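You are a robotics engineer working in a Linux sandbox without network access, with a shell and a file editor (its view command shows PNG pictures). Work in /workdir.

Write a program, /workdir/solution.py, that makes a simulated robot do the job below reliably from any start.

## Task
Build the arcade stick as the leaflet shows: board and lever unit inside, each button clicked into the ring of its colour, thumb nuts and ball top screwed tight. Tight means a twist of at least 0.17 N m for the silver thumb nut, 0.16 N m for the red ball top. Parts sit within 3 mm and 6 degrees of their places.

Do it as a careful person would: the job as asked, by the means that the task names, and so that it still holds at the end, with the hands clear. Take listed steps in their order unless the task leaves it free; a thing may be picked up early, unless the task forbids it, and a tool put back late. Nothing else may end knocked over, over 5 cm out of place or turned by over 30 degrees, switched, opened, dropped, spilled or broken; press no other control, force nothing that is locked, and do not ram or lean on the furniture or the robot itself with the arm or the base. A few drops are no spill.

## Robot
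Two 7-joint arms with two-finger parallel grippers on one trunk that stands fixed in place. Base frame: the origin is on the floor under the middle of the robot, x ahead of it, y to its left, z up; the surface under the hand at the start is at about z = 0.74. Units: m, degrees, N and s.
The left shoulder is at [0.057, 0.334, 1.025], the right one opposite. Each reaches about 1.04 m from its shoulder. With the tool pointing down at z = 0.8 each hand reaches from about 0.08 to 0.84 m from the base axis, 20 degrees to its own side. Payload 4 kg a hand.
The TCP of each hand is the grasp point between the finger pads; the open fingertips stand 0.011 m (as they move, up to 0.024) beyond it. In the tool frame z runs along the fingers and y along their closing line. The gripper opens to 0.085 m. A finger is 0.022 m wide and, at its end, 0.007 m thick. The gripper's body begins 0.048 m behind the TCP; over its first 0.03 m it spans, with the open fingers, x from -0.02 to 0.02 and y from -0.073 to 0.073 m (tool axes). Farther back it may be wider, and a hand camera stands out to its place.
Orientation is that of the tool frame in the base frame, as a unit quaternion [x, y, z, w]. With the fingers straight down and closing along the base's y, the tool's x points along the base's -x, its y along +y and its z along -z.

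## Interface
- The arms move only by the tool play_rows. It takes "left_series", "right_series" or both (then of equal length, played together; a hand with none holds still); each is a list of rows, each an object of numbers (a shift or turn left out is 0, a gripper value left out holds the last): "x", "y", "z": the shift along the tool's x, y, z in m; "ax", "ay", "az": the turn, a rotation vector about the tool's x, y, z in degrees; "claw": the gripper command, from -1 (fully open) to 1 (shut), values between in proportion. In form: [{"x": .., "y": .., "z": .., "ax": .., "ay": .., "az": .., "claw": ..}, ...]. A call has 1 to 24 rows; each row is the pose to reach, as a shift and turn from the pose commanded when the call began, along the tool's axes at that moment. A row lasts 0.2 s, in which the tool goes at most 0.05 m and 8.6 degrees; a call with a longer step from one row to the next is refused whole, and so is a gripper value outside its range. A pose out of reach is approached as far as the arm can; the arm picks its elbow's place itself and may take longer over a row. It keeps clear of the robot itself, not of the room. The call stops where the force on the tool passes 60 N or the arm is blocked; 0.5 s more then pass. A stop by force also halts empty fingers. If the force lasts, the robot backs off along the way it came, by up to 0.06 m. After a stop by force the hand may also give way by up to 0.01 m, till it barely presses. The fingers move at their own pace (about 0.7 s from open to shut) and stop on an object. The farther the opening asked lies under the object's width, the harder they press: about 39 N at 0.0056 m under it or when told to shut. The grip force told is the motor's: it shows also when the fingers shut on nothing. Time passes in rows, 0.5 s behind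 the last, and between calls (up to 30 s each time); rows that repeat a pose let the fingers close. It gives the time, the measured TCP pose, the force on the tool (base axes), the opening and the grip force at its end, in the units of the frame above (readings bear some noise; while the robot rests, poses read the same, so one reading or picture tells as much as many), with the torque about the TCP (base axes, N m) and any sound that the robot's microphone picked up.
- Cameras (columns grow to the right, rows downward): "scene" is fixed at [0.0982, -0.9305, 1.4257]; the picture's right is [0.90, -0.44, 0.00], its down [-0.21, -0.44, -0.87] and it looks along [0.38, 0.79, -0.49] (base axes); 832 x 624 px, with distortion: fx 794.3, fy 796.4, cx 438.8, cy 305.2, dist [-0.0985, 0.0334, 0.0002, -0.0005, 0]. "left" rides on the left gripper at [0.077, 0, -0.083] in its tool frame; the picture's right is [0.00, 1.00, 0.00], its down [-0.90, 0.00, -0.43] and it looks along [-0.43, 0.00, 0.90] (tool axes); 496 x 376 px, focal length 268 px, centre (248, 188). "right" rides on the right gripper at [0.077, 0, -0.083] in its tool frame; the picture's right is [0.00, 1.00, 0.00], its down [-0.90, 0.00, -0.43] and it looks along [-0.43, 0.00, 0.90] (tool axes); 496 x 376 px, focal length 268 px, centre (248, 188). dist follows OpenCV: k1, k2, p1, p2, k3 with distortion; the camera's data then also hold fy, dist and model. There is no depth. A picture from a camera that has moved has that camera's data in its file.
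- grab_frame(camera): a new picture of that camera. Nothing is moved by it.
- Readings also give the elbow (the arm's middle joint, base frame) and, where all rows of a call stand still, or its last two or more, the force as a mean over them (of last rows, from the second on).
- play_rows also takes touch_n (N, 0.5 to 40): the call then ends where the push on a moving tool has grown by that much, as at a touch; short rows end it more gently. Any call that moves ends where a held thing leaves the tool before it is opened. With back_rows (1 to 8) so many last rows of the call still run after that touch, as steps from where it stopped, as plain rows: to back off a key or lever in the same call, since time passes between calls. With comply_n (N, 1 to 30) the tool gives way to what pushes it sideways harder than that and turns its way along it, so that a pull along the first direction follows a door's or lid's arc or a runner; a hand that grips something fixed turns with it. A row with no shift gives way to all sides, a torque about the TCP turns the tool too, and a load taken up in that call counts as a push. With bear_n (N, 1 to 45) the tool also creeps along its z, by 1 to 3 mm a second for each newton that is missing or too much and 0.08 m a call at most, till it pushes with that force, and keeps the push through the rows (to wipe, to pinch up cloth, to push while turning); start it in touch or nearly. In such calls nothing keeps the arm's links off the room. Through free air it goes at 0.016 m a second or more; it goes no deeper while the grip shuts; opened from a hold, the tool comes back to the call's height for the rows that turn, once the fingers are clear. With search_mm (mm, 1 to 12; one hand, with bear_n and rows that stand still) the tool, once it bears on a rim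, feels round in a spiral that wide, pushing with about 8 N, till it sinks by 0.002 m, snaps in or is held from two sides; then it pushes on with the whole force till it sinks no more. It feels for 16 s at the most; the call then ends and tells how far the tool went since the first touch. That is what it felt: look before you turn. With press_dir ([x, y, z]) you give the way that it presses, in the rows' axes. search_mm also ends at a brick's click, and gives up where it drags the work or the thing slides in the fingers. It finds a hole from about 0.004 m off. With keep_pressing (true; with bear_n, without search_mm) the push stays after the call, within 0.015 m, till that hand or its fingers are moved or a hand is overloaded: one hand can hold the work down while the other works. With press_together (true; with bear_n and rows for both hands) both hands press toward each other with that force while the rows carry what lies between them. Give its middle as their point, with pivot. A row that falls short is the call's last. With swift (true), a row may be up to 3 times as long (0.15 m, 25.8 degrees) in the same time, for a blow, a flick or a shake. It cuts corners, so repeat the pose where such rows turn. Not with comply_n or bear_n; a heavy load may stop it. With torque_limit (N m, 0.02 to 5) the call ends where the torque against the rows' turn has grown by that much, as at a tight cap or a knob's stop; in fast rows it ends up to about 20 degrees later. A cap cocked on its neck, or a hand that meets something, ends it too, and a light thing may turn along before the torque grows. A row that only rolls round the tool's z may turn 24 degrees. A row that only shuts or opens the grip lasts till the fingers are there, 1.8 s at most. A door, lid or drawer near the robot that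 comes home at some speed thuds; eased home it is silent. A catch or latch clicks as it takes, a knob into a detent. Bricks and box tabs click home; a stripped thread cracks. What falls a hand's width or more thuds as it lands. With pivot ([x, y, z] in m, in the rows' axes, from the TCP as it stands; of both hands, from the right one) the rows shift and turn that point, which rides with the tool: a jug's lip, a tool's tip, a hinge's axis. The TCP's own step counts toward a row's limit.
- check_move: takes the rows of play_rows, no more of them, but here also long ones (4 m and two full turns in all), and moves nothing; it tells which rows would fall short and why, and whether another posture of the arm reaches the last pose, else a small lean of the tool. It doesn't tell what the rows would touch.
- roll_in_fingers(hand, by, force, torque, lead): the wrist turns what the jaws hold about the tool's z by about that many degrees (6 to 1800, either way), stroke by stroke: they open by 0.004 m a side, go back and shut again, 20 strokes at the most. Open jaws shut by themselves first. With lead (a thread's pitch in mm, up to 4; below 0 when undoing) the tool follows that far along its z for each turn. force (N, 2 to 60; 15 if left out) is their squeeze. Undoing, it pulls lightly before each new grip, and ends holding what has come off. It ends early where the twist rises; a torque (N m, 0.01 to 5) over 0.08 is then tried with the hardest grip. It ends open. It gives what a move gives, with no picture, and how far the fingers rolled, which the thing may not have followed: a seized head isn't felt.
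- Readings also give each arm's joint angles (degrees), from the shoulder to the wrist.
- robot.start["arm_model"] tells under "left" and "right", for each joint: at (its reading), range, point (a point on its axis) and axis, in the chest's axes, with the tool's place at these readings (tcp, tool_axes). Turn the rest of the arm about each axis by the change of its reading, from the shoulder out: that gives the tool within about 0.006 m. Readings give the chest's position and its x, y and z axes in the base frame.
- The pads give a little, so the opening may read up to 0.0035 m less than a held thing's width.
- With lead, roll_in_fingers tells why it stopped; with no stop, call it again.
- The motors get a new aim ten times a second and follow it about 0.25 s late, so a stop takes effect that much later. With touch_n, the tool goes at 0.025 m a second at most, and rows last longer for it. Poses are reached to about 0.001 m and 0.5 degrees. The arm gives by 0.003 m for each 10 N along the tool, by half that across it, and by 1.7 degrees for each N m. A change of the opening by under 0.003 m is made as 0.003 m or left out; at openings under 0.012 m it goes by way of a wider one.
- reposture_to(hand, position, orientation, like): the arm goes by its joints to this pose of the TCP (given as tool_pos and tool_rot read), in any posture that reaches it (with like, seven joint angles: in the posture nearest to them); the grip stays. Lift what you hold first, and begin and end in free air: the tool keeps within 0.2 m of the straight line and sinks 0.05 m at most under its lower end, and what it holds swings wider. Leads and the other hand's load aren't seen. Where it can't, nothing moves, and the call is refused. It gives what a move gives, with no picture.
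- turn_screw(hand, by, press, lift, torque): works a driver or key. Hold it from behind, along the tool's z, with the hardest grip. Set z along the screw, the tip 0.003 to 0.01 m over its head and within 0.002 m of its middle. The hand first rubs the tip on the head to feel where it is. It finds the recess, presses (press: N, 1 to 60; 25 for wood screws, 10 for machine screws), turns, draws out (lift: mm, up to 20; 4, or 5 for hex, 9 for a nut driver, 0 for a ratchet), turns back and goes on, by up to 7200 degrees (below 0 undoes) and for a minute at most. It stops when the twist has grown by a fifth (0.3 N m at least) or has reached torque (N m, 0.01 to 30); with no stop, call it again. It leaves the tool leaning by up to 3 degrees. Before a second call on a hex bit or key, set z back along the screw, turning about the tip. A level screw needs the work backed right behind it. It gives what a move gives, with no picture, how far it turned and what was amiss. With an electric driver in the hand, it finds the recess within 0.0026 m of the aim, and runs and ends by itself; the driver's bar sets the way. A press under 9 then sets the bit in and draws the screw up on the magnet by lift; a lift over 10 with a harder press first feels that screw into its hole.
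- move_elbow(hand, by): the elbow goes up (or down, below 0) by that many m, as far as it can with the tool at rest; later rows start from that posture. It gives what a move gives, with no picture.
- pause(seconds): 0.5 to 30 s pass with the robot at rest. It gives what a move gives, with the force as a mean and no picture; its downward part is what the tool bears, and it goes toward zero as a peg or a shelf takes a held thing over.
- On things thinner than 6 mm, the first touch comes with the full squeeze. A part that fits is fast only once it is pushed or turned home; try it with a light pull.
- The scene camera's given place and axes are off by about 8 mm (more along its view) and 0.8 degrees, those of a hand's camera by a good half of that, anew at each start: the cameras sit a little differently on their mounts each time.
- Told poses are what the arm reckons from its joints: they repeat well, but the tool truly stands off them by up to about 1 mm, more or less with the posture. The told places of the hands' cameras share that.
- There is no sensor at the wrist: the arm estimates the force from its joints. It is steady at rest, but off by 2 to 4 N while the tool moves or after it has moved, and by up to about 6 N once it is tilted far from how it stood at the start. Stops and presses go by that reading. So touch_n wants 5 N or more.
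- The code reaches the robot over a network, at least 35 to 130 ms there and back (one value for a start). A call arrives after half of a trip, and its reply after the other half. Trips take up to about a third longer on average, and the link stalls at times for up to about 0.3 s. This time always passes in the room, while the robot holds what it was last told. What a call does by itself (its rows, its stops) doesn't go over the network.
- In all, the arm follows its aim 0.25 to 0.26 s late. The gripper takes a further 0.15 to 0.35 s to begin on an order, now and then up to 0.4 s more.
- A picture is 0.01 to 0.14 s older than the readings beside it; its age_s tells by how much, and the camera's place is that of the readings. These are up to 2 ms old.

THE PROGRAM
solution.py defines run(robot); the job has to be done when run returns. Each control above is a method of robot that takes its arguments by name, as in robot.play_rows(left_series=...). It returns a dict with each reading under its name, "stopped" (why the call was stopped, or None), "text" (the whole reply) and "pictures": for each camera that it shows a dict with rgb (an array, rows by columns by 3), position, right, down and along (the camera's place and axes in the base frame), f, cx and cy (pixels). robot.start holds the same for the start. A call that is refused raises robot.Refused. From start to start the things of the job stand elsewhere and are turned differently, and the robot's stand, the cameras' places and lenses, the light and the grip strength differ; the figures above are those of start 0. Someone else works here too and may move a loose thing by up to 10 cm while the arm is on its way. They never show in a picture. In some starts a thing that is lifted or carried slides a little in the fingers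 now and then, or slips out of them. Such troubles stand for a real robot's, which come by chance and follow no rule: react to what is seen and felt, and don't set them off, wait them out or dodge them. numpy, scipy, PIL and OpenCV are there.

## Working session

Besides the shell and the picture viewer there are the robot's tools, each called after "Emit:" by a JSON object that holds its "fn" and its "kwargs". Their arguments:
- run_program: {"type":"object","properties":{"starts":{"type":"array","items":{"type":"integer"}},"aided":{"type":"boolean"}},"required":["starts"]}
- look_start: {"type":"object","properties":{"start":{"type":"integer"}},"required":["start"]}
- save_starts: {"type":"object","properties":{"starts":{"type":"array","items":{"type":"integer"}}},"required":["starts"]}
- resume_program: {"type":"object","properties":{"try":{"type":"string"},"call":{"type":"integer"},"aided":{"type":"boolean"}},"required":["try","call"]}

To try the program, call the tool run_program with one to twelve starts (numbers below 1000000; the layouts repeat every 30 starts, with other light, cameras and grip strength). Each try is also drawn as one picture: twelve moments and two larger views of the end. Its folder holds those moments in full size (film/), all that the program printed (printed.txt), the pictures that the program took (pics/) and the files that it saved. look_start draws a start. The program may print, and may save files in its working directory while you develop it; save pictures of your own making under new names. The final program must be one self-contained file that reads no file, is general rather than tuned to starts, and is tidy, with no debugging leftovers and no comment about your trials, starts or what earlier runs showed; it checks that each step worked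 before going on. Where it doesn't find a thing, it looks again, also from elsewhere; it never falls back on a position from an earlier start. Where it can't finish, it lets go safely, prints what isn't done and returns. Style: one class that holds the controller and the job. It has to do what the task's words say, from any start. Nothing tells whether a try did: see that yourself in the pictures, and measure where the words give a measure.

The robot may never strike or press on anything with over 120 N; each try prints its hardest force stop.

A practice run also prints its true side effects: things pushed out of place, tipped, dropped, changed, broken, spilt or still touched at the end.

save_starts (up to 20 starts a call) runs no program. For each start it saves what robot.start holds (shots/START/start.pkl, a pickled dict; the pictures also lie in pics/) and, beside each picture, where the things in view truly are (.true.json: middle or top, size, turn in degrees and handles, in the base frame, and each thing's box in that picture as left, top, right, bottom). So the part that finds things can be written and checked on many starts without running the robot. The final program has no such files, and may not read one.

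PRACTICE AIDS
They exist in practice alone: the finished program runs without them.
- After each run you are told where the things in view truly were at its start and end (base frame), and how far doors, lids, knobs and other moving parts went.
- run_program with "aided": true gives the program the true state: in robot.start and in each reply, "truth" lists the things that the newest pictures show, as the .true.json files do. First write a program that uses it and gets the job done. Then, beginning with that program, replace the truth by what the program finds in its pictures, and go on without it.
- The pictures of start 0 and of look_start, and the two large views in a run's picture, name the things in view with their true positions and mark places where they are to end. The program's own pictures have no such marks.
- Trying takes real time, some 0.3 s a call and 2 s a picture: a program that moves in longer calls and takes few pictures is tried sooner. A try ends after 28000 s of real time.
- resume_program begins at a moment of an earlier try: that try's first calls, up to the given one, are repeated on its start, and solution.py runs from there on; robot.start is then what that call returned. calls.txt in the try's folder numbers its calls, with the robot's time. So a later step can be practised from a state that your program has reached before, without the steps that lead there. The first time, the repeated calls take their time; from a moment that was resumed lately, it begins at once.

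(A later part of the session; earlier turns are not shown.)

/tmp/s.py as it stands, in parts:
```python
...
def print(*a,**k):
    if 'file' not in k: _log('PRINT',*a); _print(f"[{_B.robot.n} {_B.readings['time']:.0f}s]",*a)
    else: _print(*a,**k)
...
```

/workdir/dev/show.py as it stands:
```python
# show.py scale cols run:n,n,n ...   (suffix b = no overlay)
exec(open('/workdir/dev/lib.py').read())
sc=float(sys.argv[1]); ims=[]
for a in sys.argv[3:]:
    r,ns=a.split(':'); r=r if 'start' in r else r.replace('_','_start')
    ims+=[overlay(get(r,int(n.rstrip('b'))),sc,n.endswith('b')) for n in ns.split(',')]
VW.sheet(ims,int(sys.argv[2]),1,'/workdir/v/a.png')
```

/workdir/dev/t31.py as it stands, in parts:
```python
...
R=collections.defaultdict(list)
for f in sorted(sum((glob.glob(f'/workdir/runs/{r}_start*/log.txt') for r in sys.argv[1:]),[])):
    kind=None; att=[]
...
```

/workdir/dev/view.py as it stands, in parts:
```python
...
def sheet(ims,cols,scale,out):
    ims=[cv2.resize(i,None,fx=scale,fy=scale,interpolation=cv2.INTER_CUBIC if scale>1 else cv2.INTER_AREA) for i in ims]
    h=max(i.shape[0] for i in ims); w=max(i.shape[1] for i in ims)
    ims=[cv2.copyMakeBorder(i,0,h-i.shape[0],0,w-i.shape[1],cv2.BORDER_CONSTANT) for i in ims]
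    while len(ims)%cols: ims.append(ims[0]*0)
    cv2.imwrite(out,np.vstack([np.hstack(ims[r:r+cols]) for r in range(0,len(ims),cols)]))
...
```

Emit:
{"fn": "run_program", "kwargs": {"starts": [215,240,241,242,243,244,245,246,247,248,249,250]}}

```text
start 215: the program ran to its end; ended at 2474 s after 1297 calls; force stops 0; side effects: none; picture: runs/044_start215/film.png
truly, at the start (base frame, m): arcade stick case middle [0.696, 0.186, 0.774], turned -95.0 degrees; encoder board middle [0.55, 0.423, 0.745], turned 86.0 degrees; lever unit middle [0.514, 0.548, 0.78], turned 174.0 degrees; top panel middle [0.713, 0.529, 0.764], turned -91.0 degrees; shaft cover middle [0.87, -0.095, 0.754], turned -147.0 degrees; dust washer middle [0.804, -0.024, 0.754], turned -117.0 degrees; silver thumb nut middle [0.554, 0.208, 0.746], turned 20.0 degrees; silver thumb nut middle [0.554, 0.259, 0.746], turned -83.0 degrees; silver thumb nut middle [0.527, 0.319, 0.746], turned -113.0 degrees; silver thumb nut middle [0.475, 0.276, 0.746], turned -148.0 degrees; red arcade button middle [0.466, -0.136, 0.755], turned -94.0 degrees; yellow arcade button middle [0.505, -0.029, 0.755], turned -93.0 degrees; green arcade button middle [0.492, -0.262, 0.755], turned 57.0 degrees; blue arcade button middle [0.697, -0.153, 0.755], turned 2.0 degrees; red arcade button middle [0.707, -0.039, 0.755], turned -162.0 degrees; yellow arcade button middle [0.531, -0.118, 0.755], turned 151.0 degrees
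truly, at the end (base frame, m): arcade stick case middle [0.656, 0.2, 0.774], turned -95.0 degrees; top panel middle [0.655, 0.201, 0.794], turned -95.0 degrees; shaft cover middle [0.654, 0.279, 0.806], turned -104.0 degrees; dust washer middle [0.654, 0.279, 0.798], turned -86.0 degrees; silver thumb nut middle [0.744, 0.316, 0.803], turned -165.0 degrees; silver thumb nut middle [0.723, 0.071, 0.803], turned -107.0 degrees; silver thumb nut middle [0.588, 0.329, 0.803], turned 114.0 degrees; silver thumb nut middle [0.567, 0.084, 0.803], turned -165.0 degrees; red arcade button middle [0.662, 0.208, 0.792], turned -58.0 degrees; yellow arcade button middle [0.672, 0.168, 0.792], turned -9.0 degrees; green arcade button middle [0.669, 0.129, 0.792], turned -149.0 degrees; blue arcade button middle [0.623, 0.094, 0.792], turned 37.0 degrees; red arcade button middle [0.623, 0.212, 0.792], turned -151.0 degrees; yellow arcade button middle [0.633, 0.172, 0.792], turned -172.0 degrees; green arcade button middle [0.63, 0.133, 0.792], turned -24.0 degrees; blue arcade button middle [0.662, 0.091, 0.792], turned -80.0 degrees
[240 415s] Trying again: the panel does not take the nut.
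[356 675s] Trying again: the nut is not where it was.
[504 1010s] Trying again: the white button is not where it was.
[615 1226s] Trying again: the white button is not where it was.
[629 1259s] Trying again: the white button is not where it was.
[715 1436s] Trying again: the white button is not where it was.
[807 1623s] Trying again: the white button is not where it was.
[886 1786s] Trying again: the white button is not where it was.
[968 1907s] Trying again: the green button slid in the fingers.
[969 1911s] Trying again: the green button slipped out of the fingers.
[1010 1990s] Trying again: the green button had fallen and was set down anew.
[1044 2061s] Trying again: the green button had fallen and was set down anew.
[1294 2468s] The arcade stick is built.

start 240: the program ran to its end; ended at 1268 s after 733 calls; force stops 0; side effects: none; picture: runs/044_start240/film.png
truly, at the start (base frame, m): arcade stick case middle [0.662, 0.246, 0.774], turned -95.0 degrees; encoder board middle [0.542, 0.486, 0.745], turned 58.0 degrees; lever unit middle [0.551, 0.667, 0.78], turned -63.0 degrees; top panel middle [0.732, 0.568, 0.764], turned -90.0 degrees; shaft cover middle [0.524, 0.012, 0.754], turned -73.0 degrees; dust washer middle [0.688, -0.016, 0.754], turned -90.0 degrees; silver thumb nut middle [0.501, 0.394, 0.746], turned 180.0 degrees; silver thumb nut middle [0.498, 0.074, 0.746], turned 87.0 degrees; silver thumb nut middle [0.479, 0.028, 0.746], turned -56.0 degrees; silver thumb nut middle [0.679, 0.07, 0.746], turned 117.0 degrees; red arcade button middle [0.532, 0.321, 0.755], turned 169.0 degrees; yellow arcade button middle [0.426, -0.041, 0.755], turned 93.0 degrees; green arcade button middle [0.636, -0.278, 0.755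], turned -26.0 degrees; blue arcade button middle [0.538, -0.034, 0.755], turned 177.0 degrees; red arcade button middle [0.501, 0.143, 0.755], turned 158.0 degrees; yellow arcade button middle [0.491, -0.264, 0.755], turned 13.0 degrees
truly, at the end (base frame, m): arcade stick case middle [0.648, 0.249, 0.774], turned -95.0 degrees; top panel middle [0.648, 0.25, 0.794], turned -95.0 degrees; shaft cover middle [0.648, 0.328, 0.806], turned -68.0 degrees; dust washer middle [0.648, 0.328, 0.798], turned -66.0 degrees; silver thumb nut middle [0.715, 0.12, 0.803], turned 131.0 degrees; silver thumb nut middle [0.738, 0.365, 0.803], turned 44.0 degrees; silver thumb nut middle [0.559, 0.134, 0.803], turned -84.0 degrees; silver thumb nut middle [0.582, 0.379, 0.803], turned -8.0 degrees; red arcade button middle [0.654, 0.257, 0.792], turned 162.0 degrees; yellow arcade button middle [0.665, 0.217, 0.792], turned 69.0 degrees; green arcade button middle [0.622, 0.182, 0.792], turned 49.0 degrees; blue arcade button middle [0.654, 0.14, 0.792], turned -112.0 degrees; red arcade button middle [0.616, 0.261, 0.792], turned 172.0 degrees; yellow arcade button middle [0.626, 0.221, 0.792], turned 79.0 degrees; green arcade button middle [0.661, 0.179, 0.792], turned 81.0 degrees; blue arcade button middle [0.615, 0.144, 0.792], turned 171.0 degrees
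[34 69s] Trying again: the board slipped out of the fingers.
[146 225s] Trying again: the nut is not where it was.
[729 1260s] The arcade stick is built.

start 241: the program ran to its end; ended at 1128 s after 644 calls; force stops 0; side effects: none; picture: runs/044_start241/film.png
truly, at the start (base frame, m): arcade stick case middle [0.573, 0.195, 0.774], turned -87.0 degrees; encoder board middle [0.405, 0.43, 0.745], turned -112.0 degrees; lever unit middle [0.401, 0.614, 0.78], turned -78.0 degrees; top panel middle [0.596, 0.535, 0.764], turned -82.0 degrees; shaft cover middle [0.417, 0.084, 0.754], turned -180.0 degrees; dust washer middle [0.658, -0.011, 0.754], turned -65.0 degrees; silver thumb nut middle [0.357, 0.33, 0.746], turned -93.0 degrees; silver thumb nut middle [0.418, 0.014, 0.746], turned 170.0 degrees; silver thumb nut middle [0.507, -0.001, 0.746], turned -102.0 degrees; silver thumb nut middle [0.549, -0.121, 0.746], turned 105.0 degrees; red arcade button middle [0.49, -0.186, 0.755], turned -172.0 degrees; yellow arcade button middle [0.551, -0.063, 0.755], turned 56.0 degrees; green arcade button middle [0.407, -0.224, 0.755], turned -134.0 degrees; blue arcade button middle [0.445, -0.06, 0.755], turned -5.0 degrees; red arcade button middle [0.609, -0.303, 0.755], turned 112.0 degrees; yellow arcade button middle [0.59, 0.003, 0.755], turned 99.0 degrees
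truly, at the end (base frame, m): arcade stick case middle [0.573, 0.195, 0.774], turned -87.0 degrees; top panel middle [0.573, 0.195, 0.794], turned -87.0 degrees; shaft cover middle [0.561, 0.273, 0.806], turned 179.0 degrees; dust washer middle [0.561, 0.273, 0.798], turned -70.0 degrees; silver thumb nut middle [0.644, 0.322, 0.803], turned -134.0 degrees; silver thumb nut middle [0.657, 0.076, 0.803], turned -144.0 degrees; silver thumb nut middle [0.501, 0.068, 0.803], turned -135.0 degrees; silver thumb nut middle [0.488, 0.314, 0.803], turned 107.0 degrees; red arcade button middle [0.578, 0.203, 0.792], turned -136.0 degrees; yellow arcade button middle [0.556, 0.163, 0.792], turned 74.0 degrees; green arcade button middle [0.597, 0.126, 0.792], turned -161.0 degrees; blue arcade button middle [0.595, 0.087, 0.792], turned 177.0 degrees; red arcade button middle [0.54, 0.201, 0.792], turned 147.0 degrees; yellow arcade button middle [0.594, 0.165, 0.792], turned 131.0 degrees; green arcade button middle [0.558, 0.124, 0.792], turned -63.0 degrees; blue arcade button middle [0.556, 0.085, 0.792], turned -132.0 degrees
[641 1122s] The arcade stick is built.

start 242: the program ran to its end; ended at 1431 s after 793 calls; force stops 0; side effects: none; picture: runs/044_start242/film.png
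truly, at the start (base frame, m): arcade stick case middle [0.607, 0.258, 0.774], turned -84.0 degrees; encoder board middle [0.439, 0.497, 0.745], turned -83.0 degrees; lever unit middle [0.428, 0.663, 0.78], turned -25.0 degrees; top panel middle [0.621, 0.562, 0.764], turned -82.0 degrees; shaft cover middle [0.751, -0.064, 0.754], turned 119.0 degrees; dust washer middle [0.624, 0.068, 0.754], turned -73.0 degrees; silver thumb nut middle [0.408, 0.332, 0.746], turned -36.0 degrees; silver thumb nut middle [0.554, 0.042, 0.746], turned 68.0 degrees; silver thumb nut middle [0.741, 0.305, 0.746], turned -4.0 degrees; silver thumb nut middle [0.473, 0.216, 0.746], turned 138.0 degrees; red arcade button middle [0.595, -0.091, 0.755], turned 68.0 degrees; yellow arcade button middle [0.486, 0.031, 0.755], turned 132.0 degrees; green arcade button middle [0.427, 0.145, 0.755], turned -174.0 degrees; blue arcade button middle [0.605, -0.007, 0.755], turned -5.0 degrees; red arcade button middle [0.805, 0.044, 0.755], turned -61.0 degrees; yellow arcade button middle [0.548, -0.309, 0.755], turned 61.0 degrees
truly, at the end (base frame, m): arcade stick case middle [0.608, 0.258, 0.774], turned -83.0 degrees; top panel middle [0.608, 0.258, 0.794], turned -83.0 degrees; shaft cover middle [0.591, 0.334, 0.806], turned 129.0 degrees; dust washer middle [0.591, 0.334, 0.798], turned -46.0 degrees; silver thumb nut middle [0.671, 0.389, 0.803], turned -62.0 degrees; silver thumb nut middle [0.544, 0.127, 0.803], turned 29.0 degrees; silver thumb nut middle [0.516, 0.371, 0.803], turned -36.0 degrees; silver thumb nut middle [0.699, 0.145, 0.803], turned 177.0 degrees; red arcade button middle [0.613, 0.267, 0.792], turned 97.0 degrees; yellow arcade button middle [0.631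, 0.23, 0.792], turned 171.0 degrees; green arcade button middle [0.636, 0.191, 0.792], turned -160.0 degrees; blue arcade button middle [0.598, 0.147, 0.792], turned 11.0 degrees; red arcade button middle [0.574, 0.262, 0.792], turned -42.0 degrees; yellow arcade button middle [0.593, 0.225, 0.792], turned 150.0 degrees; green arcade button middle [0.597, 0.186, 0.792], turned -107.0 degrees; blue arcade button middle [0.637, 0.152, 0.792], turned 3.0 degrees
[322 660s] Trying again: the white button is not where it was.
[388 776s] Trying again: the white button slipped out of the fingers.
[420 851s] Trying again: the white button had fallen and was set down anew.
[453 918s] Trying again: the white button had fallen and was set down anew.
[510 1001s] Trying again: the yellow button is not where it was.
[789 1422s] The arcade stick is built.

start 243: the program ran to its end; ended at 1228 s after 691 calls; force stops 0; side effects: none; picture: runs/044_start243/film.png
truly, at the start (base frame, m): arcade stick case middle [0.68, 0.147, 0.774], turned -99.0 degrees; encoder board middle [0.645, 0.35, 0.745], turned 5.0 degrees; lever unit middle [0.615, 0.727, 0.78], turned 26.0 degrees; top panel middle [0.694, 0.474, 0.764], turned -111.0 degrees; shaft cover middle [0.435, -0.091, 0.754], turned 98.0 degrees; dust washer middle [0.714, -0.065, 0.754], turned -106.0 degrees; silver thumb nut middle [0.653, -0.077, 0.746], turned -34.0 degrees; silver thumb nut middle [0.549, 0.259, 0.746], turned -17.0 degrees; silver thumb nut middle [0.426, -0.014, 0.746], turned -105.0 degrees; silver thumb nut middle [0.535, 0.084, 0.746], turned -113.0 degrees; red arcade button middle [0.475, -0.155, 0.755], turned -81.0 degrees; yellow arcade button middle [0.795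, -0.182, 0.755], turned -117.0 degrees; green arcade button middle [0.486, 0.16, 0.755], turned -168.0 degrees; blue arcade button middle [0.518, -0.27, 0.755], turned -76.0 degrees; red arcade button middle [0.446, 0.092, 0.755], turned 155.0 degrees; yellow arcade button middle [0.49, -0.054, 0.755], turned 49.0 degrees
truly, at the end (base frame, m): arcade stick case middle [0.642, 0.163, 0.774], turned -99.0 degrees; top panel middle [0.641, 0.164, 0.794], turned -99.0 degrees; shaft cover middle [0.646, 0.242, 0.806], turned 115.0 degrees; dust washer middle [0.646, 0.242, 0.798], turned -79.0 degrees; silver thumb nut middle [0.584, 0.297, 0.803], turned -177.0 degrees; silver thumb nut middle [0.7, 0.029, 0.803], turned -70.0 degrees; silver thumb nut middle [0.546, 0.054, 0.803], turned -131.0 degrees; silver thumb nut middle [0.738, 0.272, 0.803], turned -180.0 degrees; red arcade button middle [0.61, 0.177, 0.792], turned -63.0 degrees; yellow arcade button middle [0.618, 0.136, 0.792], turned 29.0 degrees; green arcade button middle [0.65, 0.092, 0.792], turned -136.0 degrees; blue arcade button middle [0.64, 0.054, 0.792], turned -18.0 degrees; red arcade button middle [0.648, 0.171, 0.792], turned 175.0 degrees; yellow arcade button middle [0.656, 0.13, 0.792], turned 143.0 degrees; green arcade button middle [0.612, 0.098, 0.792], turned -161.0 degrees; blue arcade button middle [0.601, 0.06, 0.792], turned -44.0 degrees
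[687 1220s] The arcade stick is built.

start 244: the program ran to its end; ended at 1240 s after 699 calls; force stops 0; side effects: none; picture: runs/044_start244/film.png
truly, at the start (base frame, m): arcade stick case middle [0.588, 0.114, 0.774], turned 90.0 degrees; encoder board middle [0.451, 0.378, 0.745], turned 64.0 degrees; lever unit middle [0.482, 0.512, 0.78], turned -168.0 degrees; top panel middle [0.639, 0.464, 0.764], turned -99.0 degrees; shaft cover middle [0.51, -0.075, 0.754], turned -151.0 degrees; dust washer middle [0.648, -0.14, 0.754], turned -70.0 degrees; silver thumb nut middle [0.606, 0.355, 0.746], turned 121.0 degrees; silver thumb nut middle [0.411, 0.1, 0.746], turned 82.0 degrees; silver thumb nut middle [0.75, 0.246, 0.746], turned 146.0 degrees; silver thumb nut middle [0.441, -0.084, 0.746], turned -170.0 degrees; red arcade button middle [0.431, -0.159, 0.755], turned -80.0 degrees; yellow arcade button middle [0.414, -0.016, 0.755], turned -107.0 degrees; green arcade button middle [0.482, -0.263, 0.755], turned -18.0 degrees; blue arcade button middle [0.406, -0.239, 0.755], turned 62.0 degrees; red arcade button middle [0.792, -0.264, 0.755], turned -74.0 degrees; yellow arcade button middle [0.574, -0.087, 0.755], turned -138.0 degrees
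truly, at the end (base frame, m): arcade stick case middle [0.583, 0.117, 0.774], turned 91.0 degrees; top panel middle [0.582, 0.118, 0.794], turned 91.0 degrees; shaft cover middle [0.592, 0.039, 0.806], turned -160.0 degrees; dust washer middle [0.592, 0.039, 0.798], turned -52.0 degrees; silver thumb nut middle [0.66, 0.241, 0.803], turned 61.0 degrees; silver thumb nut middle [0.507, -0.007, 0.803], turned 39.0 degrees; silver thumb nut middle [0.663, -0.005, 0.803], turned -167.0 degrees; silver thumb nut middle [0.504, 0.239, 0.803], turned 92.0 degrees; red arcade button middle [0.576, 0.11, 0.792], turned -49.0 degrees; yellow arcade button middle [0.562, 0.148, 0.792], turned -6.0 degrees; green arcade button middle [0.561, 0.187, 0.792], turned 13.0 degrees; blue arcade button middle [0.565, 0.226, 0.792], turned 55.0 degrees; red arcade button middle [0.615, 0.11, 0.792], turned -76.0 degrees; yellow arcade button middle [0.601, 0.149, 0.792], turned -55.0 degrees; green arcade button middle [0.6, 0.188, 0.792], turned 68.0 degrees; blue arcade button middle [0.604, 0.227, 0.792], turned 59.0 degrees
[226 419s] Trying again: the nut sits askew in the fingers.
[696 1232s] The arcade stick is built.

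start 245: the program ran to its end; ended at 1293 s after 746 calls; force stops 0; side effects: none; picture: runs/044_start245/film.png
truly, at the start (base frame, m): arcade stick case middle [0.696, 0.186, 0.774], turned -95.0 degrees; encoder board middle [0.55, 0.423, 0.745], turned 86.0 degrees; lever unit middle [0.514, 0.548, 0.78], turned 174.0 degrees; top panel middle [0.713, 0.529, 0.764], turned -91.0 degrees; shaft cover middle [0.87, -0.095, 0.754], turned -147.0 degrees; dust washer middle [0.804, -0.024, 0.754], turned -117.0 degrees; silver thumb nut middle [0.554, 0.208, 0.746], turned 20.0 degrees; silver thumb nut middle [0.554, 0.259, 0.746], turned -83.0 degrees; silver thumb nut middle [0.527, 0.319, 0.746], turned -113.0 degrees; silver thumb nut middle [0.475, 0.276, 0.746], turned -148.0 degrees; red arcade button middle [0.466, -0.136, 0.755], turned -94.0 degrees; yellow arcade button middle [0.505, -0.029, 0.755], turned -93.0 degrees; green arcade button middle [0.492, -0.262, 0.755], turned 57.0 degrees; blue arcade button middle [0.697, -0.153, 0.755], turned 2.0 degrees; red arcade button middle [0.707, -0.039, 0.755], turned -162.0 degrees; yellow arcade button middle [0.531, -0.118, 0.755], turned 151.0 degrees
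truly, at the end (base frame, m): arcade stick case middle [0.656, 0.2, 0.774], turned -95.0 degrees; top panel middle [0.655, 0.201, 0.794], turned -95.0 degrees; shaft cover middle [0.654, 0.279, 0.806], turned -72.0 degrees; dust washer middle [0.654, 0.279, 0.798], turned -89.0 degrees; silver thumb nut middle [0.723, 0.071, 0.803], turned 144.0 degrees; silver thumb nut middle [0.588, 0.329, 0.803], turned 108.0 degrees; silver thumb nut middle [0.568, 0.084, 0.803], turned -145.0 degrees; silver thumb nut middle [0.744, 0.316, 0.803], turned 174.0 degrees; red arcade button middle [0.662, 0.208, 0.792], turned -58.0 degrees; yellow arcade button middle [0.672, 0.168, 0.792], turned -7.0 degrees; green arcade button middle [0.669, 0.129, 0.792], turned 164.0 degrees; blue arcade button middle [0.623, 0.094, 0.792], turned 37.0 degrees; red arcade button middle [0.623, 0.212, 0.792], turned -148.0 degrees; yellow arcade button middle [0.633, 0.172, 0.792], turned 146.0 degrees; green arcade button middle [0.63, 0.133, 0.792], turned -19.0 degrees; blue arcade button middle [0.662, 0.091, 0.792], turned 110.0 degrees
[271 498s] Trying again: the nut slid in the fingers.
[742 1285s] The arcade stick is built.

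start 246: the program ran to its end; ended at 1187 s after 655 calls; force stops 0; side effects: none; picture: runs/044_start246/film.png
truly, at the start (base frame, m): arcade stick case middle [0.634, 0.272, 0.774], turned -91.0 degrees; encoder board middle [0.449, 0.596, 0.745], turned -36.0 degrees; lever unit middle [0.454, 0.726, 0.78], turned 154.0 degrees; top panel middle [0.637, 0.611, 0.764], turned -92.0 degrees; shaft cover middle [0.502, 0.066, 0.754], turned 134.0 degrees; dust washer middle [0.712, 0.071, 0.754], turned -68.0 degrees; silver thumb nut middle [0.423, 0.202, 0.746], turned -8.0 degrees; silver thumb nut middle [0.417, 0.297, 0.746], turned -46.0 degrees; silver thumb nut middle [0.447, 0.13, 0.746], turned -26.0 degrees; silver thumb nut middle [0.475, 0.4, 0.746], turned 177.0 degrees; red arcade button middle [0.474, 0.331, 0.755], turned -28.0 degrees; yellow arcade button middle [0.7, -0.009, 0.755], turned -59.0 degrees; green arcade button middle [0.571, -0.185, 0.755], turned -92.0 degrees; blue arcade button middle [0.522, -0.132, 0.755], turned 17.0 degrees; red arcade button middle [0.56, 0.042, 0.755], turned 82.0 degrees; yellow arcade button middle [0.822, -0.08, 0.755], turned -54.0 degrees
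truly, at the end (base frame, m): arcade stick case middle [0.635, 0.272, 0.774], turned -91.0 degrees; top panel middle [0.635, 0.273, 0.794], turned -91.0 degrees; shaft cover middle [0.628, 0.351, 0.806], turned -114.0 degrees; dust washer middle [0.628, 0.351, 0.798], turned -39.0 degrees; silver thumb nut middle [0.71, 0.148, 0.803], turned 43.0 degrees; silver thumb nut middle [0.715, 0.394, 0.803], turned -76.0 degrees; silver thumb nut middle [0.559, 0.397, 0.803], turned -13.0 degrees; silver thumb nut middle [0.554, 0.151, 0.803], turned 110.0 degrees; red arcade button middle [0.641, 0.281, 0.792], turned -30.0 degrees; yellow arcade button middle [0.654, 0.242, 0.792], turned -74.0 degrees; green arcade button middle [0.614, 0.203, 0.792], turned -2.0 degrees; blue arcade button middle [0.61, 0.164, 0.792], turned 49.0 degrees; red arcade button middle [0.602, 0.282, 0.792], turned 89.0 degrees; yellow arcade button middle [0.615, 0.242, 0.792], turned 41.0 degrees; small white button middle [0.703, 0.279, 0.792], turned -177.0 degrees; small white button middle [0.702, 0.24, 0.792], turned 119.0 degrees
[259 541s] Trying again: the nut is not where it was.
[377 762s] Trying again: what seemed a red button is a ball.
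[652 1181s] The arcade stick is built.

start 247: the program ran to its end; ended at 1254 s after 714 calls; force stops 0; side effects: none; picture: runs/044_start247/film.png
truly, at the start (base frame, m): arcade stick case middle [0.624, 0.165, 0.774], turned -89.0 degrees; encoder board middle [0.461, 0.429, 0.745], turned -53.0 degrees; lever unit middle [0.48, 0.546, 0.78], turned 80.0 degrees; top panel middle [0.653, 0.557, 0.764], turned -94.0 degrees; shaft cover middle [0.487, -0.247, 0.754], turned 71.0 degrees; dust washer middle [0.628, -0.027, 0.754], turned -68.0 degrees; silver thumb nut middle [0.46, 0.283, 0.746], turned -145.0 degrees; silver thumb nut middle [0.442, 0.043, 0.746], turned 19.0 degrees; silver thumb nut middle [0.768, 0.134, 0.746], turned 106.0 degrees; silver thumb nut middle [0.774, 0.004, 0.746], turned -103.0 degrees; red arcade button middle [0.718, -0.029, 0.755], turned -92.0 degrees; yellow arcade button middle [0.474, 0.1, 0.755], turned -136.0 degrees; green arcade button middle [0.601, -0.198, 0.755], turned -145.0 degrees; blue arcade button middle [0.498, -0.119, 0.755], turned -90.0 degrees; red arcade button middle [0.509, -0.022, 0.755], turned 30.0 degrees; yellow arcade button middle [0.758, 0.215, 0.755], turned 109.0 degrees
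truly, at the end (base frame, m): arcade stick case middle [0.611, 0.171, 0.774], turned -89.0 degrees; top panel middle [0.61, 0.172, 0.794], turned -89.0 degrees; shaft cover middle [0.601, 0.249, 0.806], turned 110.0 degrees; dust washer middle [0.601, 0.249, 0.798], turned -47.0 degrees; silver thumb nut middle [0.686, 0.296, 0.803], turned 147.0 degrees; silver thumb nut middle [0.692, 0.05, 0.803], turned -9.0 degrees; silver thumb nut middle [0.536, 0.047, 0.803], turned 68.0 degrees; silver thumb nut middle [0.53, 0.292, 0.803], turned -121.0 degrees; red arcade button middle [0.577, 0.179, 0.792], turned -79.0 degrees; yellow arcade button middle [0.631, 0.142, 0.792], turned 176.0 degrees; green arcade button middle [0.632, 0.103, 0.792], turned -75.0 degrees; blue arcade button middle [0.629, 0.064, 0.792], turned -28.0 degrees; red arcade button middle [0.616, 0.18, 0.792], turned 52.0 degrees; yellow arcade button middle [0.592, 0.141, 0.792], turned 85.0 degrees; green arcade button middle [0.593, 0.102, 0.792], turned -145.0 degrees; blue arcade button middle [0.59, 0.063, 0.792], turned 66.0 degrees
[710 1246s] The arcade stick is built.

start 248: the program ran to its end; ended at 1174 s after 658 calls; force stops 0; side effects: none; picture: runs/044_start248/film.png
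truly, at the start (base frame, m): arcade stick case middle [0.649, 0.235, 0.774], turned -89.0 degrees; encoder board middle [0.461, 0.467, 0.745], turned 74.0 degrees; lever unit middle [0.472, 0.589, 0.78], turned 2.0 degrees; top panel middle [0.659, 0.563, 0.764], turned -94.0 degrees; shaft cover middle [0.719, -0.017, 0.754], turned -93.0 degrees; dust washer middle [0.576, 0.041, 0.754], turned -97.0 degrees; silver thumb nut middle [0.488, 0.257, 0.746], turned 121.0 degrees; silver thumb nut middle [0.489, 0.317, 0.746], turned 8.0 degrees; silver thumb nut middle [0.496, 0.054, 0.746], turned 178.0 degrees; silver thumb nut middle [0.521, -0.138, 0.746], turned -133.0 degrees; red arcade button middle [0.433, 0.296, 0.755], turned 158.0 degrees; yellow arcade button middle [0.746, -0.163, 0.755], turned 170.0 degrees; green arcade button middle [0.558, -0.078, 0.755], turned 168.0 degrees; blue arcade button middle [0.462, -0.087, 0.755], turned 106.0 degrees; red arcade button middle [0.446, 0.04, 0.755], turned -173.0 degrees; yellow arcade button middle [0.516, -0.285, 0.755], turned 61.0 degrees
truly, at the end (base frame, m): arcade stick case middle [0.636, 0.239, 0.774], turned -90.0 degrees; top panel middle [0.635, 0.24, 0.794], turned -90.0 degrees; shaft cover middle [0.627, 0.317, 0.806], turned -91.0 degrees; dust washer middle [0.627, 0.317, 0.798], turned -63.0 degrees; silver thumb nut middle [0.715, 0.117, 0.803], turned 138.0 degrees; silver thumb nut middle [0.713, 0.363, 0.803], turned -85.0 degrees; silver thumb nut middle [0.557, 0.361, 0.803], turned 144.0 degrees; red arcade button middle [0.641, 0.248, 0.792], turned 154.0 degrees; yellow arcade button middle [0.617, 0.209, 0.792], turned -78.0 degrees; green arcade button middle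 [0.617, 0.17, 0.792], turned -174.0 degrees; blue arcade button middle [0.652, 0.131, 0.792], turned 144.0 degrees; red arcade button middle [0.602, 0.248, 0.792], turned 168.0 degrees; yellow arcade button middle [0.656, 0.209, 0.792], turned 101.0 degrees; green arcade button middle [0.656, 0.17, 0.792], turned -74.0 degrees; blue arcade button middle [0.613, 0.131, 0.792], turned -56.0 degrees; small white button middle [0.703, 0.248, 0.792], turned 23.0 degrees
[654 1166s] The arcade stick is built.

start 249: the program ran to its end; ended at 1139 s after 660 calls; force stops 0; side effects: none; picture: runs/044_start249/film.png
truly, at the start (base frame, m): arcade stick case middle [0.556, 0.266, 0.774], turned -82.0 degrees; encoder board middle [0.388, 0.489, 0.745], turned -78.0 degrees; lever unit middle [0.384, 0.63, 0.78], turned -10.0 degrees; top panel middle [0.538, 0.61, 0.764], turned -84.0 degrees; shaft cover middle [0.554, -0.229, 0.754], turned 160.0 degrees; dust washer middle [0.735, 0.096, 0.754], turned -79.0 degrees; silver thumb nut middle [0.319, 0.509, 0.746], turned -3.0 degrees; silver thumb nut middle [0.396, 0.331, 0.746], turned -177.0 degrees; silver thumb nut middle [0.417, 0.083, 0.746], turned 129.0 degrees; silver thumb nut middle [0.393, 0.188, 0.746], turned -90.0 degrees; red arcade button middle [0.476, 0.028, 0.755], turned -19.0 degrees; yellow arcade button middle [0.533, -0.061, 0.755], turned 50.0 degrees; green arcade button middle [0.362, 0.047, 0.755], turned -123.0 degrees; blue arcade button middle [0.398, -0.076, 0.755], turned -112.0 degrees; red arcade button middle [0.54, -0.15, 0.755], turned 125.0 degrees; yellow arcade button middle [0.655, 0.035, 0.755], turned 13.0 degrees
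truly, at the end (base frame, m): arcade stick case middle [0.555, 0.266, 0.774], turned -82.0 degrees; top panel middle [0.555, 0.267, 0.794], turned -82.0 degrees; shaft cover middle [0.537, 0.342, 0.806], turned -162.0 degrees; dust washer middle [0.536, 0.342, 0.798], turned -61.0 degrees; silver thumb nut middle [0.615, 0.399, 0.803], turned -82.0 degrees; silver thumb nut middle [0.649, 0.155, 0.803], turned -167.0 degrees; silver thumb nut middle [0.461, 0.377, 0.803], turned -7.0 degrees; silver thumb nut middle [0.495, 0.133, 0.803], turned -134.0 degrees; red arcade button middle [0.56, 0.275, 0.792], turned 9.0 degrees; yellow arcade button middle [0.579, 0.239, 0.792], turned 147.0 degrees; green arcade button middle [0.546, 0.195, 0.792], turned -164.0 degrees; blue arcade button middle [0.547, 0.155, 0.792], turned 18.0 degrees; red arcade button middle [0.521, 0.27, 0.792], turned -179.0 degrees; yellow arcade button middle [0.54, 0.233, 0.792], turned 29.0 degrees; green arcade button middle [0.585, 0.2, 0.792], turned -6.0 degrees; blue arcade button middle [0.586, 0.161, 0.792], turned -50.0 degrees
[498 864s] Trying again: the green button slid in the fingers.
[656 1132s] The arcade stick is built.

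start 250: the program ran to its end; ended at 1307 s after 750 calls; force stops 0; side effects: none; picture: runs/044_start250/film.png
truly, at the start (base frame, m): arcade stick case middle [0.675, 0.201, 0.774], turned -98.0 degrees; encoder board middle [0.583, 0.501, 0.745], turned 157.0 degrees; lever unit middle [0.583, 0.681, 0.78], turned -173.0 degrees; top panel middle [0.751, 0.511, 0.764], turned -103.0 degrees; shaft cover middle [0.606, 0.014, 0.754], turned 96.0 degrees; dust washer middle [0.725, -0.024, 0.754], turned -70.0 degrees; silver thumb nut middle [0.552, 0.274, 0.746], turned -117.0 degrees; silver thumb nut middle [0.538, 0.408, 0.746], turned 99.0 degrees; silver thumb nut middle [0.503, 0.342, 0.746], turned 3.0 degrees; silver thumb nut middle [0.81, 0.16, 0.746], turned 141.0 degrees; red arcade button middle [0.65, -0.003, 0.755], turned 165.0 degrees; yellow arcade button middle [0.488, 0.005, 0.755], turned 67.0 degrees; green arcade button middle [0.685, -0.18, 0.755], turned -52.0 degrees; blue arcade button middle [0.782, -0.113, 0.755], turned 107.0 degrees; red arcade button middle [0.481, -0.124, 0.755], turned -60.0 degrees; yellow arcade button middle [0.577, -0.054, 0.755], turned 142.0 degrees
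truly, at the end (base frame, m): arcade stick case middle [0.641, 0.214, 0.774], turned -98.0 degrees; top panel middle [0.64, 0.214, 0.794], turned -98.0 degrees; shaft cover middle [0.644, 0.292, 0.806], turned 105.0 degrees; dust washer middle [0.644, 0.292, 0.798], turned -47.0 degrees; silver thumb nut middle [0.701, 0.081, 0.803], turned -102.0 degrees; silver thumb nut middle [0.546, 0.103, 0.803], turned 17.0 degrees; silver thumb nut middle [0.736, 0.324, 0.803], turned -149.0 degrees; silver thumb nut middle [0.581, 0.346, 0.803], turned 78.0 degrees; red arcade button middle [0.609, 0.227, 0.792], turned -172.0 degrees; yellow arcade button middle [0.656, 0.181, 0.792], turned 93.0 degrees; green arcade button middle [0.65, 0.142, 0.792], turned 1.0 degrees; blue arcade button middle [0.602, 0.11, 0.792], turned -24.0 degrees; red arcade button middle [0.647, 0.222, 0.792], turned -30.0 degrees; yellow arcade button middle [0.617, 0.186, 0.792], turned 117.0 degrees; green arcade button middle [0.612, 0.148, 0.792], turned 10.0 degrees; blue arcade button middle [0.641, 0.104, 0.792], turned 128.0 degrees
[746 1298s] The arcade stick is built.
```

```bash
cd /workdir && cat > dev/ends.py <<'EOF'
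# ends.py RUN... : the scene's end picture, cropped round the case
exec(open('/workdir/dev/lib.py').read())
ims=[]
for r in sys.argv[1:]:
  for d in sorted(glob.glob(f'/workdir/runs/{r}_start*')):
    im=cv2.imread(d+'/film.png'); 
    if not ims: print(im.shape)
    im=cv2.imread(sorted(glob.glob(d+'/film/*'))[-1]); h=cv2.cvtColor(im,cv2.COLOR_BGR2HSV)
    m=cv2.blur(np.float32((h[...,0]>112)&(h[...,0]<150)&(h[...,1]>50)),(91,61))*cv2.blur(np.float32((h[...,0]>45)&(h[...,0]<85)&(h[...,1]>90)),(91,61))*cv2.blur(np.float32(((h[...,0]<5)|(h[...,0]>172))&(h[...,1]>140)),(91,61)); c=cv2.minMaxLoc(m)[3]
    im=cv2.resize(cv2.getRectSubPix(im,(260,200),tuple(map(float,c))),(260,200)); cv2.putText(im,d.split('start')[-1],(3,14),0,.5,(255,0,255),1); ims.append(im)
VW.sheet(ims,6,1,'/workdir/v/b.png')
EOF
python dev/ends.py 042 044; python dev/show.py 0.8 4 044_215:356,504,615,629,715,807,886,240; W=150 ./lg 044_215 0 960 'FIT take/confirm|PRINT|STEP'
```

```text
(1000, 1280, 3)
24 42s STEP 0 board case (48, 14, 15) real 123
26 64s FIT take/confirm d [0.16 0.2 0.] r [0. 0. -0.04] at [550.37 423.6 740.] yaw 86.48 n 173 sup 0.83
28 66s FIT take/confirm d [-0.06 0.02 0.] r [0. 0. 0.02] at [550.32 423.62 740.] yaw 86.50 n 172 sup 0.74
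46 92s STEP 1 lever case (-78, -8, 10.3) real 167
49 96s FIT take/confirm d [0.12 0.8 0.] r [0. 0. -0.4] at [514.36 548.94 740.] yaw 173.88 n 140 sup 0.71
51 98s FIT take/confirm d [-0.14 -0.05 0.] r [0. 0. -0.21] at [514.23 548.89 740.] yaw 173.66 n 140 sup 0.67
68 120s STEP 2 panel case (0, 0, 51.6) real 204
70 124s FIT take/confirm d [-0.14 -0.28 0.] r [0. 0. -0.03] at [713.17 529.09 762.] yaw -91.22 n 739 sup 0.65
72 125s FIT take/confirm d [-0.03 -0.05 0.] r [0. 0. -0.01] at [713.14 529.04 762.] yaw -91.23 n 582 sup 0.54
131 203s STEP 3 nut panel (-123, 78, 5.4) real 307
135 208s FIT take/confirm d [-0.38 0.31 0.] at [589.7 400.27 740.] yaw -0.00 n 84 sup 0.77
192 346s STEP 4 nut panel (123, 78, 5.4) real 599
196 351s FIT take/confirm d [0.15 0.41 0.] at [656.27 393.95 740.] yaw -0.00 n 84 sup 0.46
240 415s PRINT Trying again: the panel does not take the nut.
258 453s FIT take/confirm d [0.06 0.03 0.] at [656.74 393.18 740.] yaw -0.00 n 84 sup 0.69
319 597s STEP 5 nut panel (123, -78, 5.4) real 982
356 675s FIT take/confirm d [-1.72 4. 0.] at [526.17 323.39 740.] yaw -0.00 n 84 sup 0.06
356 675s PRINT Trying again: the nut is not where it was.
391 747s FIT take/confirm d [0.64 0.6 0.] at [474.65 277.76 740.] yaw -0.00 n 84 sup 0.44
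443 874s STEP 6 nut panel (-123, -78, 5.4) real 1335
447 879s FIT take/confirm d [0.29 -1.93 0.] at [557.99 407.71 740.] yaw -0.00 n 84 sup 0.43
499 1004s STEP 7 white button panel (-8, 68, -15.0) real 1564
504 1010s FIT take/confirm d [0.43 -0.58 0.] at [465.4 113.48 740.] yaw -0.00 n 76 sup 0.16
504 1010s PRINT Trying again: the white button is not where it was.
542 1090s FIT take/confirm d [0.63 0.82 0.] at [585.63 -59.18 740.] yaw 20.00 n 76 sup 0.47
557 1109s STEP 8 white button panel (31, 68, -15.0) real 1658
615 1226s PRINT Trying again: the white button is not where it was.
629 1259s FIT take/confirm d [-2.25 1.35 0.] at [465.07 113.65 740.] yaw -0.00 n 76 sup 0.38
629 1259s PRINT Trying again: the white button is not where it was.
715 1436s FIT take/confirm d [-0.01 -0.26 0.] at [465.13 114.02 740.] yaw -0.00 n 76 sup 0.38
715 1436s PRINT Trying again: the white button is not where it was.
807 1623s FIT take/confirm d [-0.48 -1. 0.] at [464.56 113.22 740.] yaw -0.00 n 76 sup 0.37
807 1623s PRINT Trying again: the white button is not where it was.
886 1786s PRINT Trying again: the white button is not where it was.
901 1819s FIT take/confirm d [0.06 -0.78 0.] at [465.14 113.43 740.] yaw -0.00 n 76 sup 0.41
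916 1837s STEP 9 red button panel (-8, 6, -15.0) real 2223
921 1844s FIT take/confirm d [-0.16 -0.19 0.] at [466.02 -135.42 740.] yaw -0.00 n 76 sup 0.76
936 1865s STEP 10 yellow button panel (31, 20, -15.0) real 2254
941 1871s FIT take/confirm d [-0.24 -0.03 0.] at [505.49 -28.05 740.] yaw -0.00 n 76 sup 0.87
956 1890s STEP 11 green button panel (70, 20, -15.0) real 2283
```

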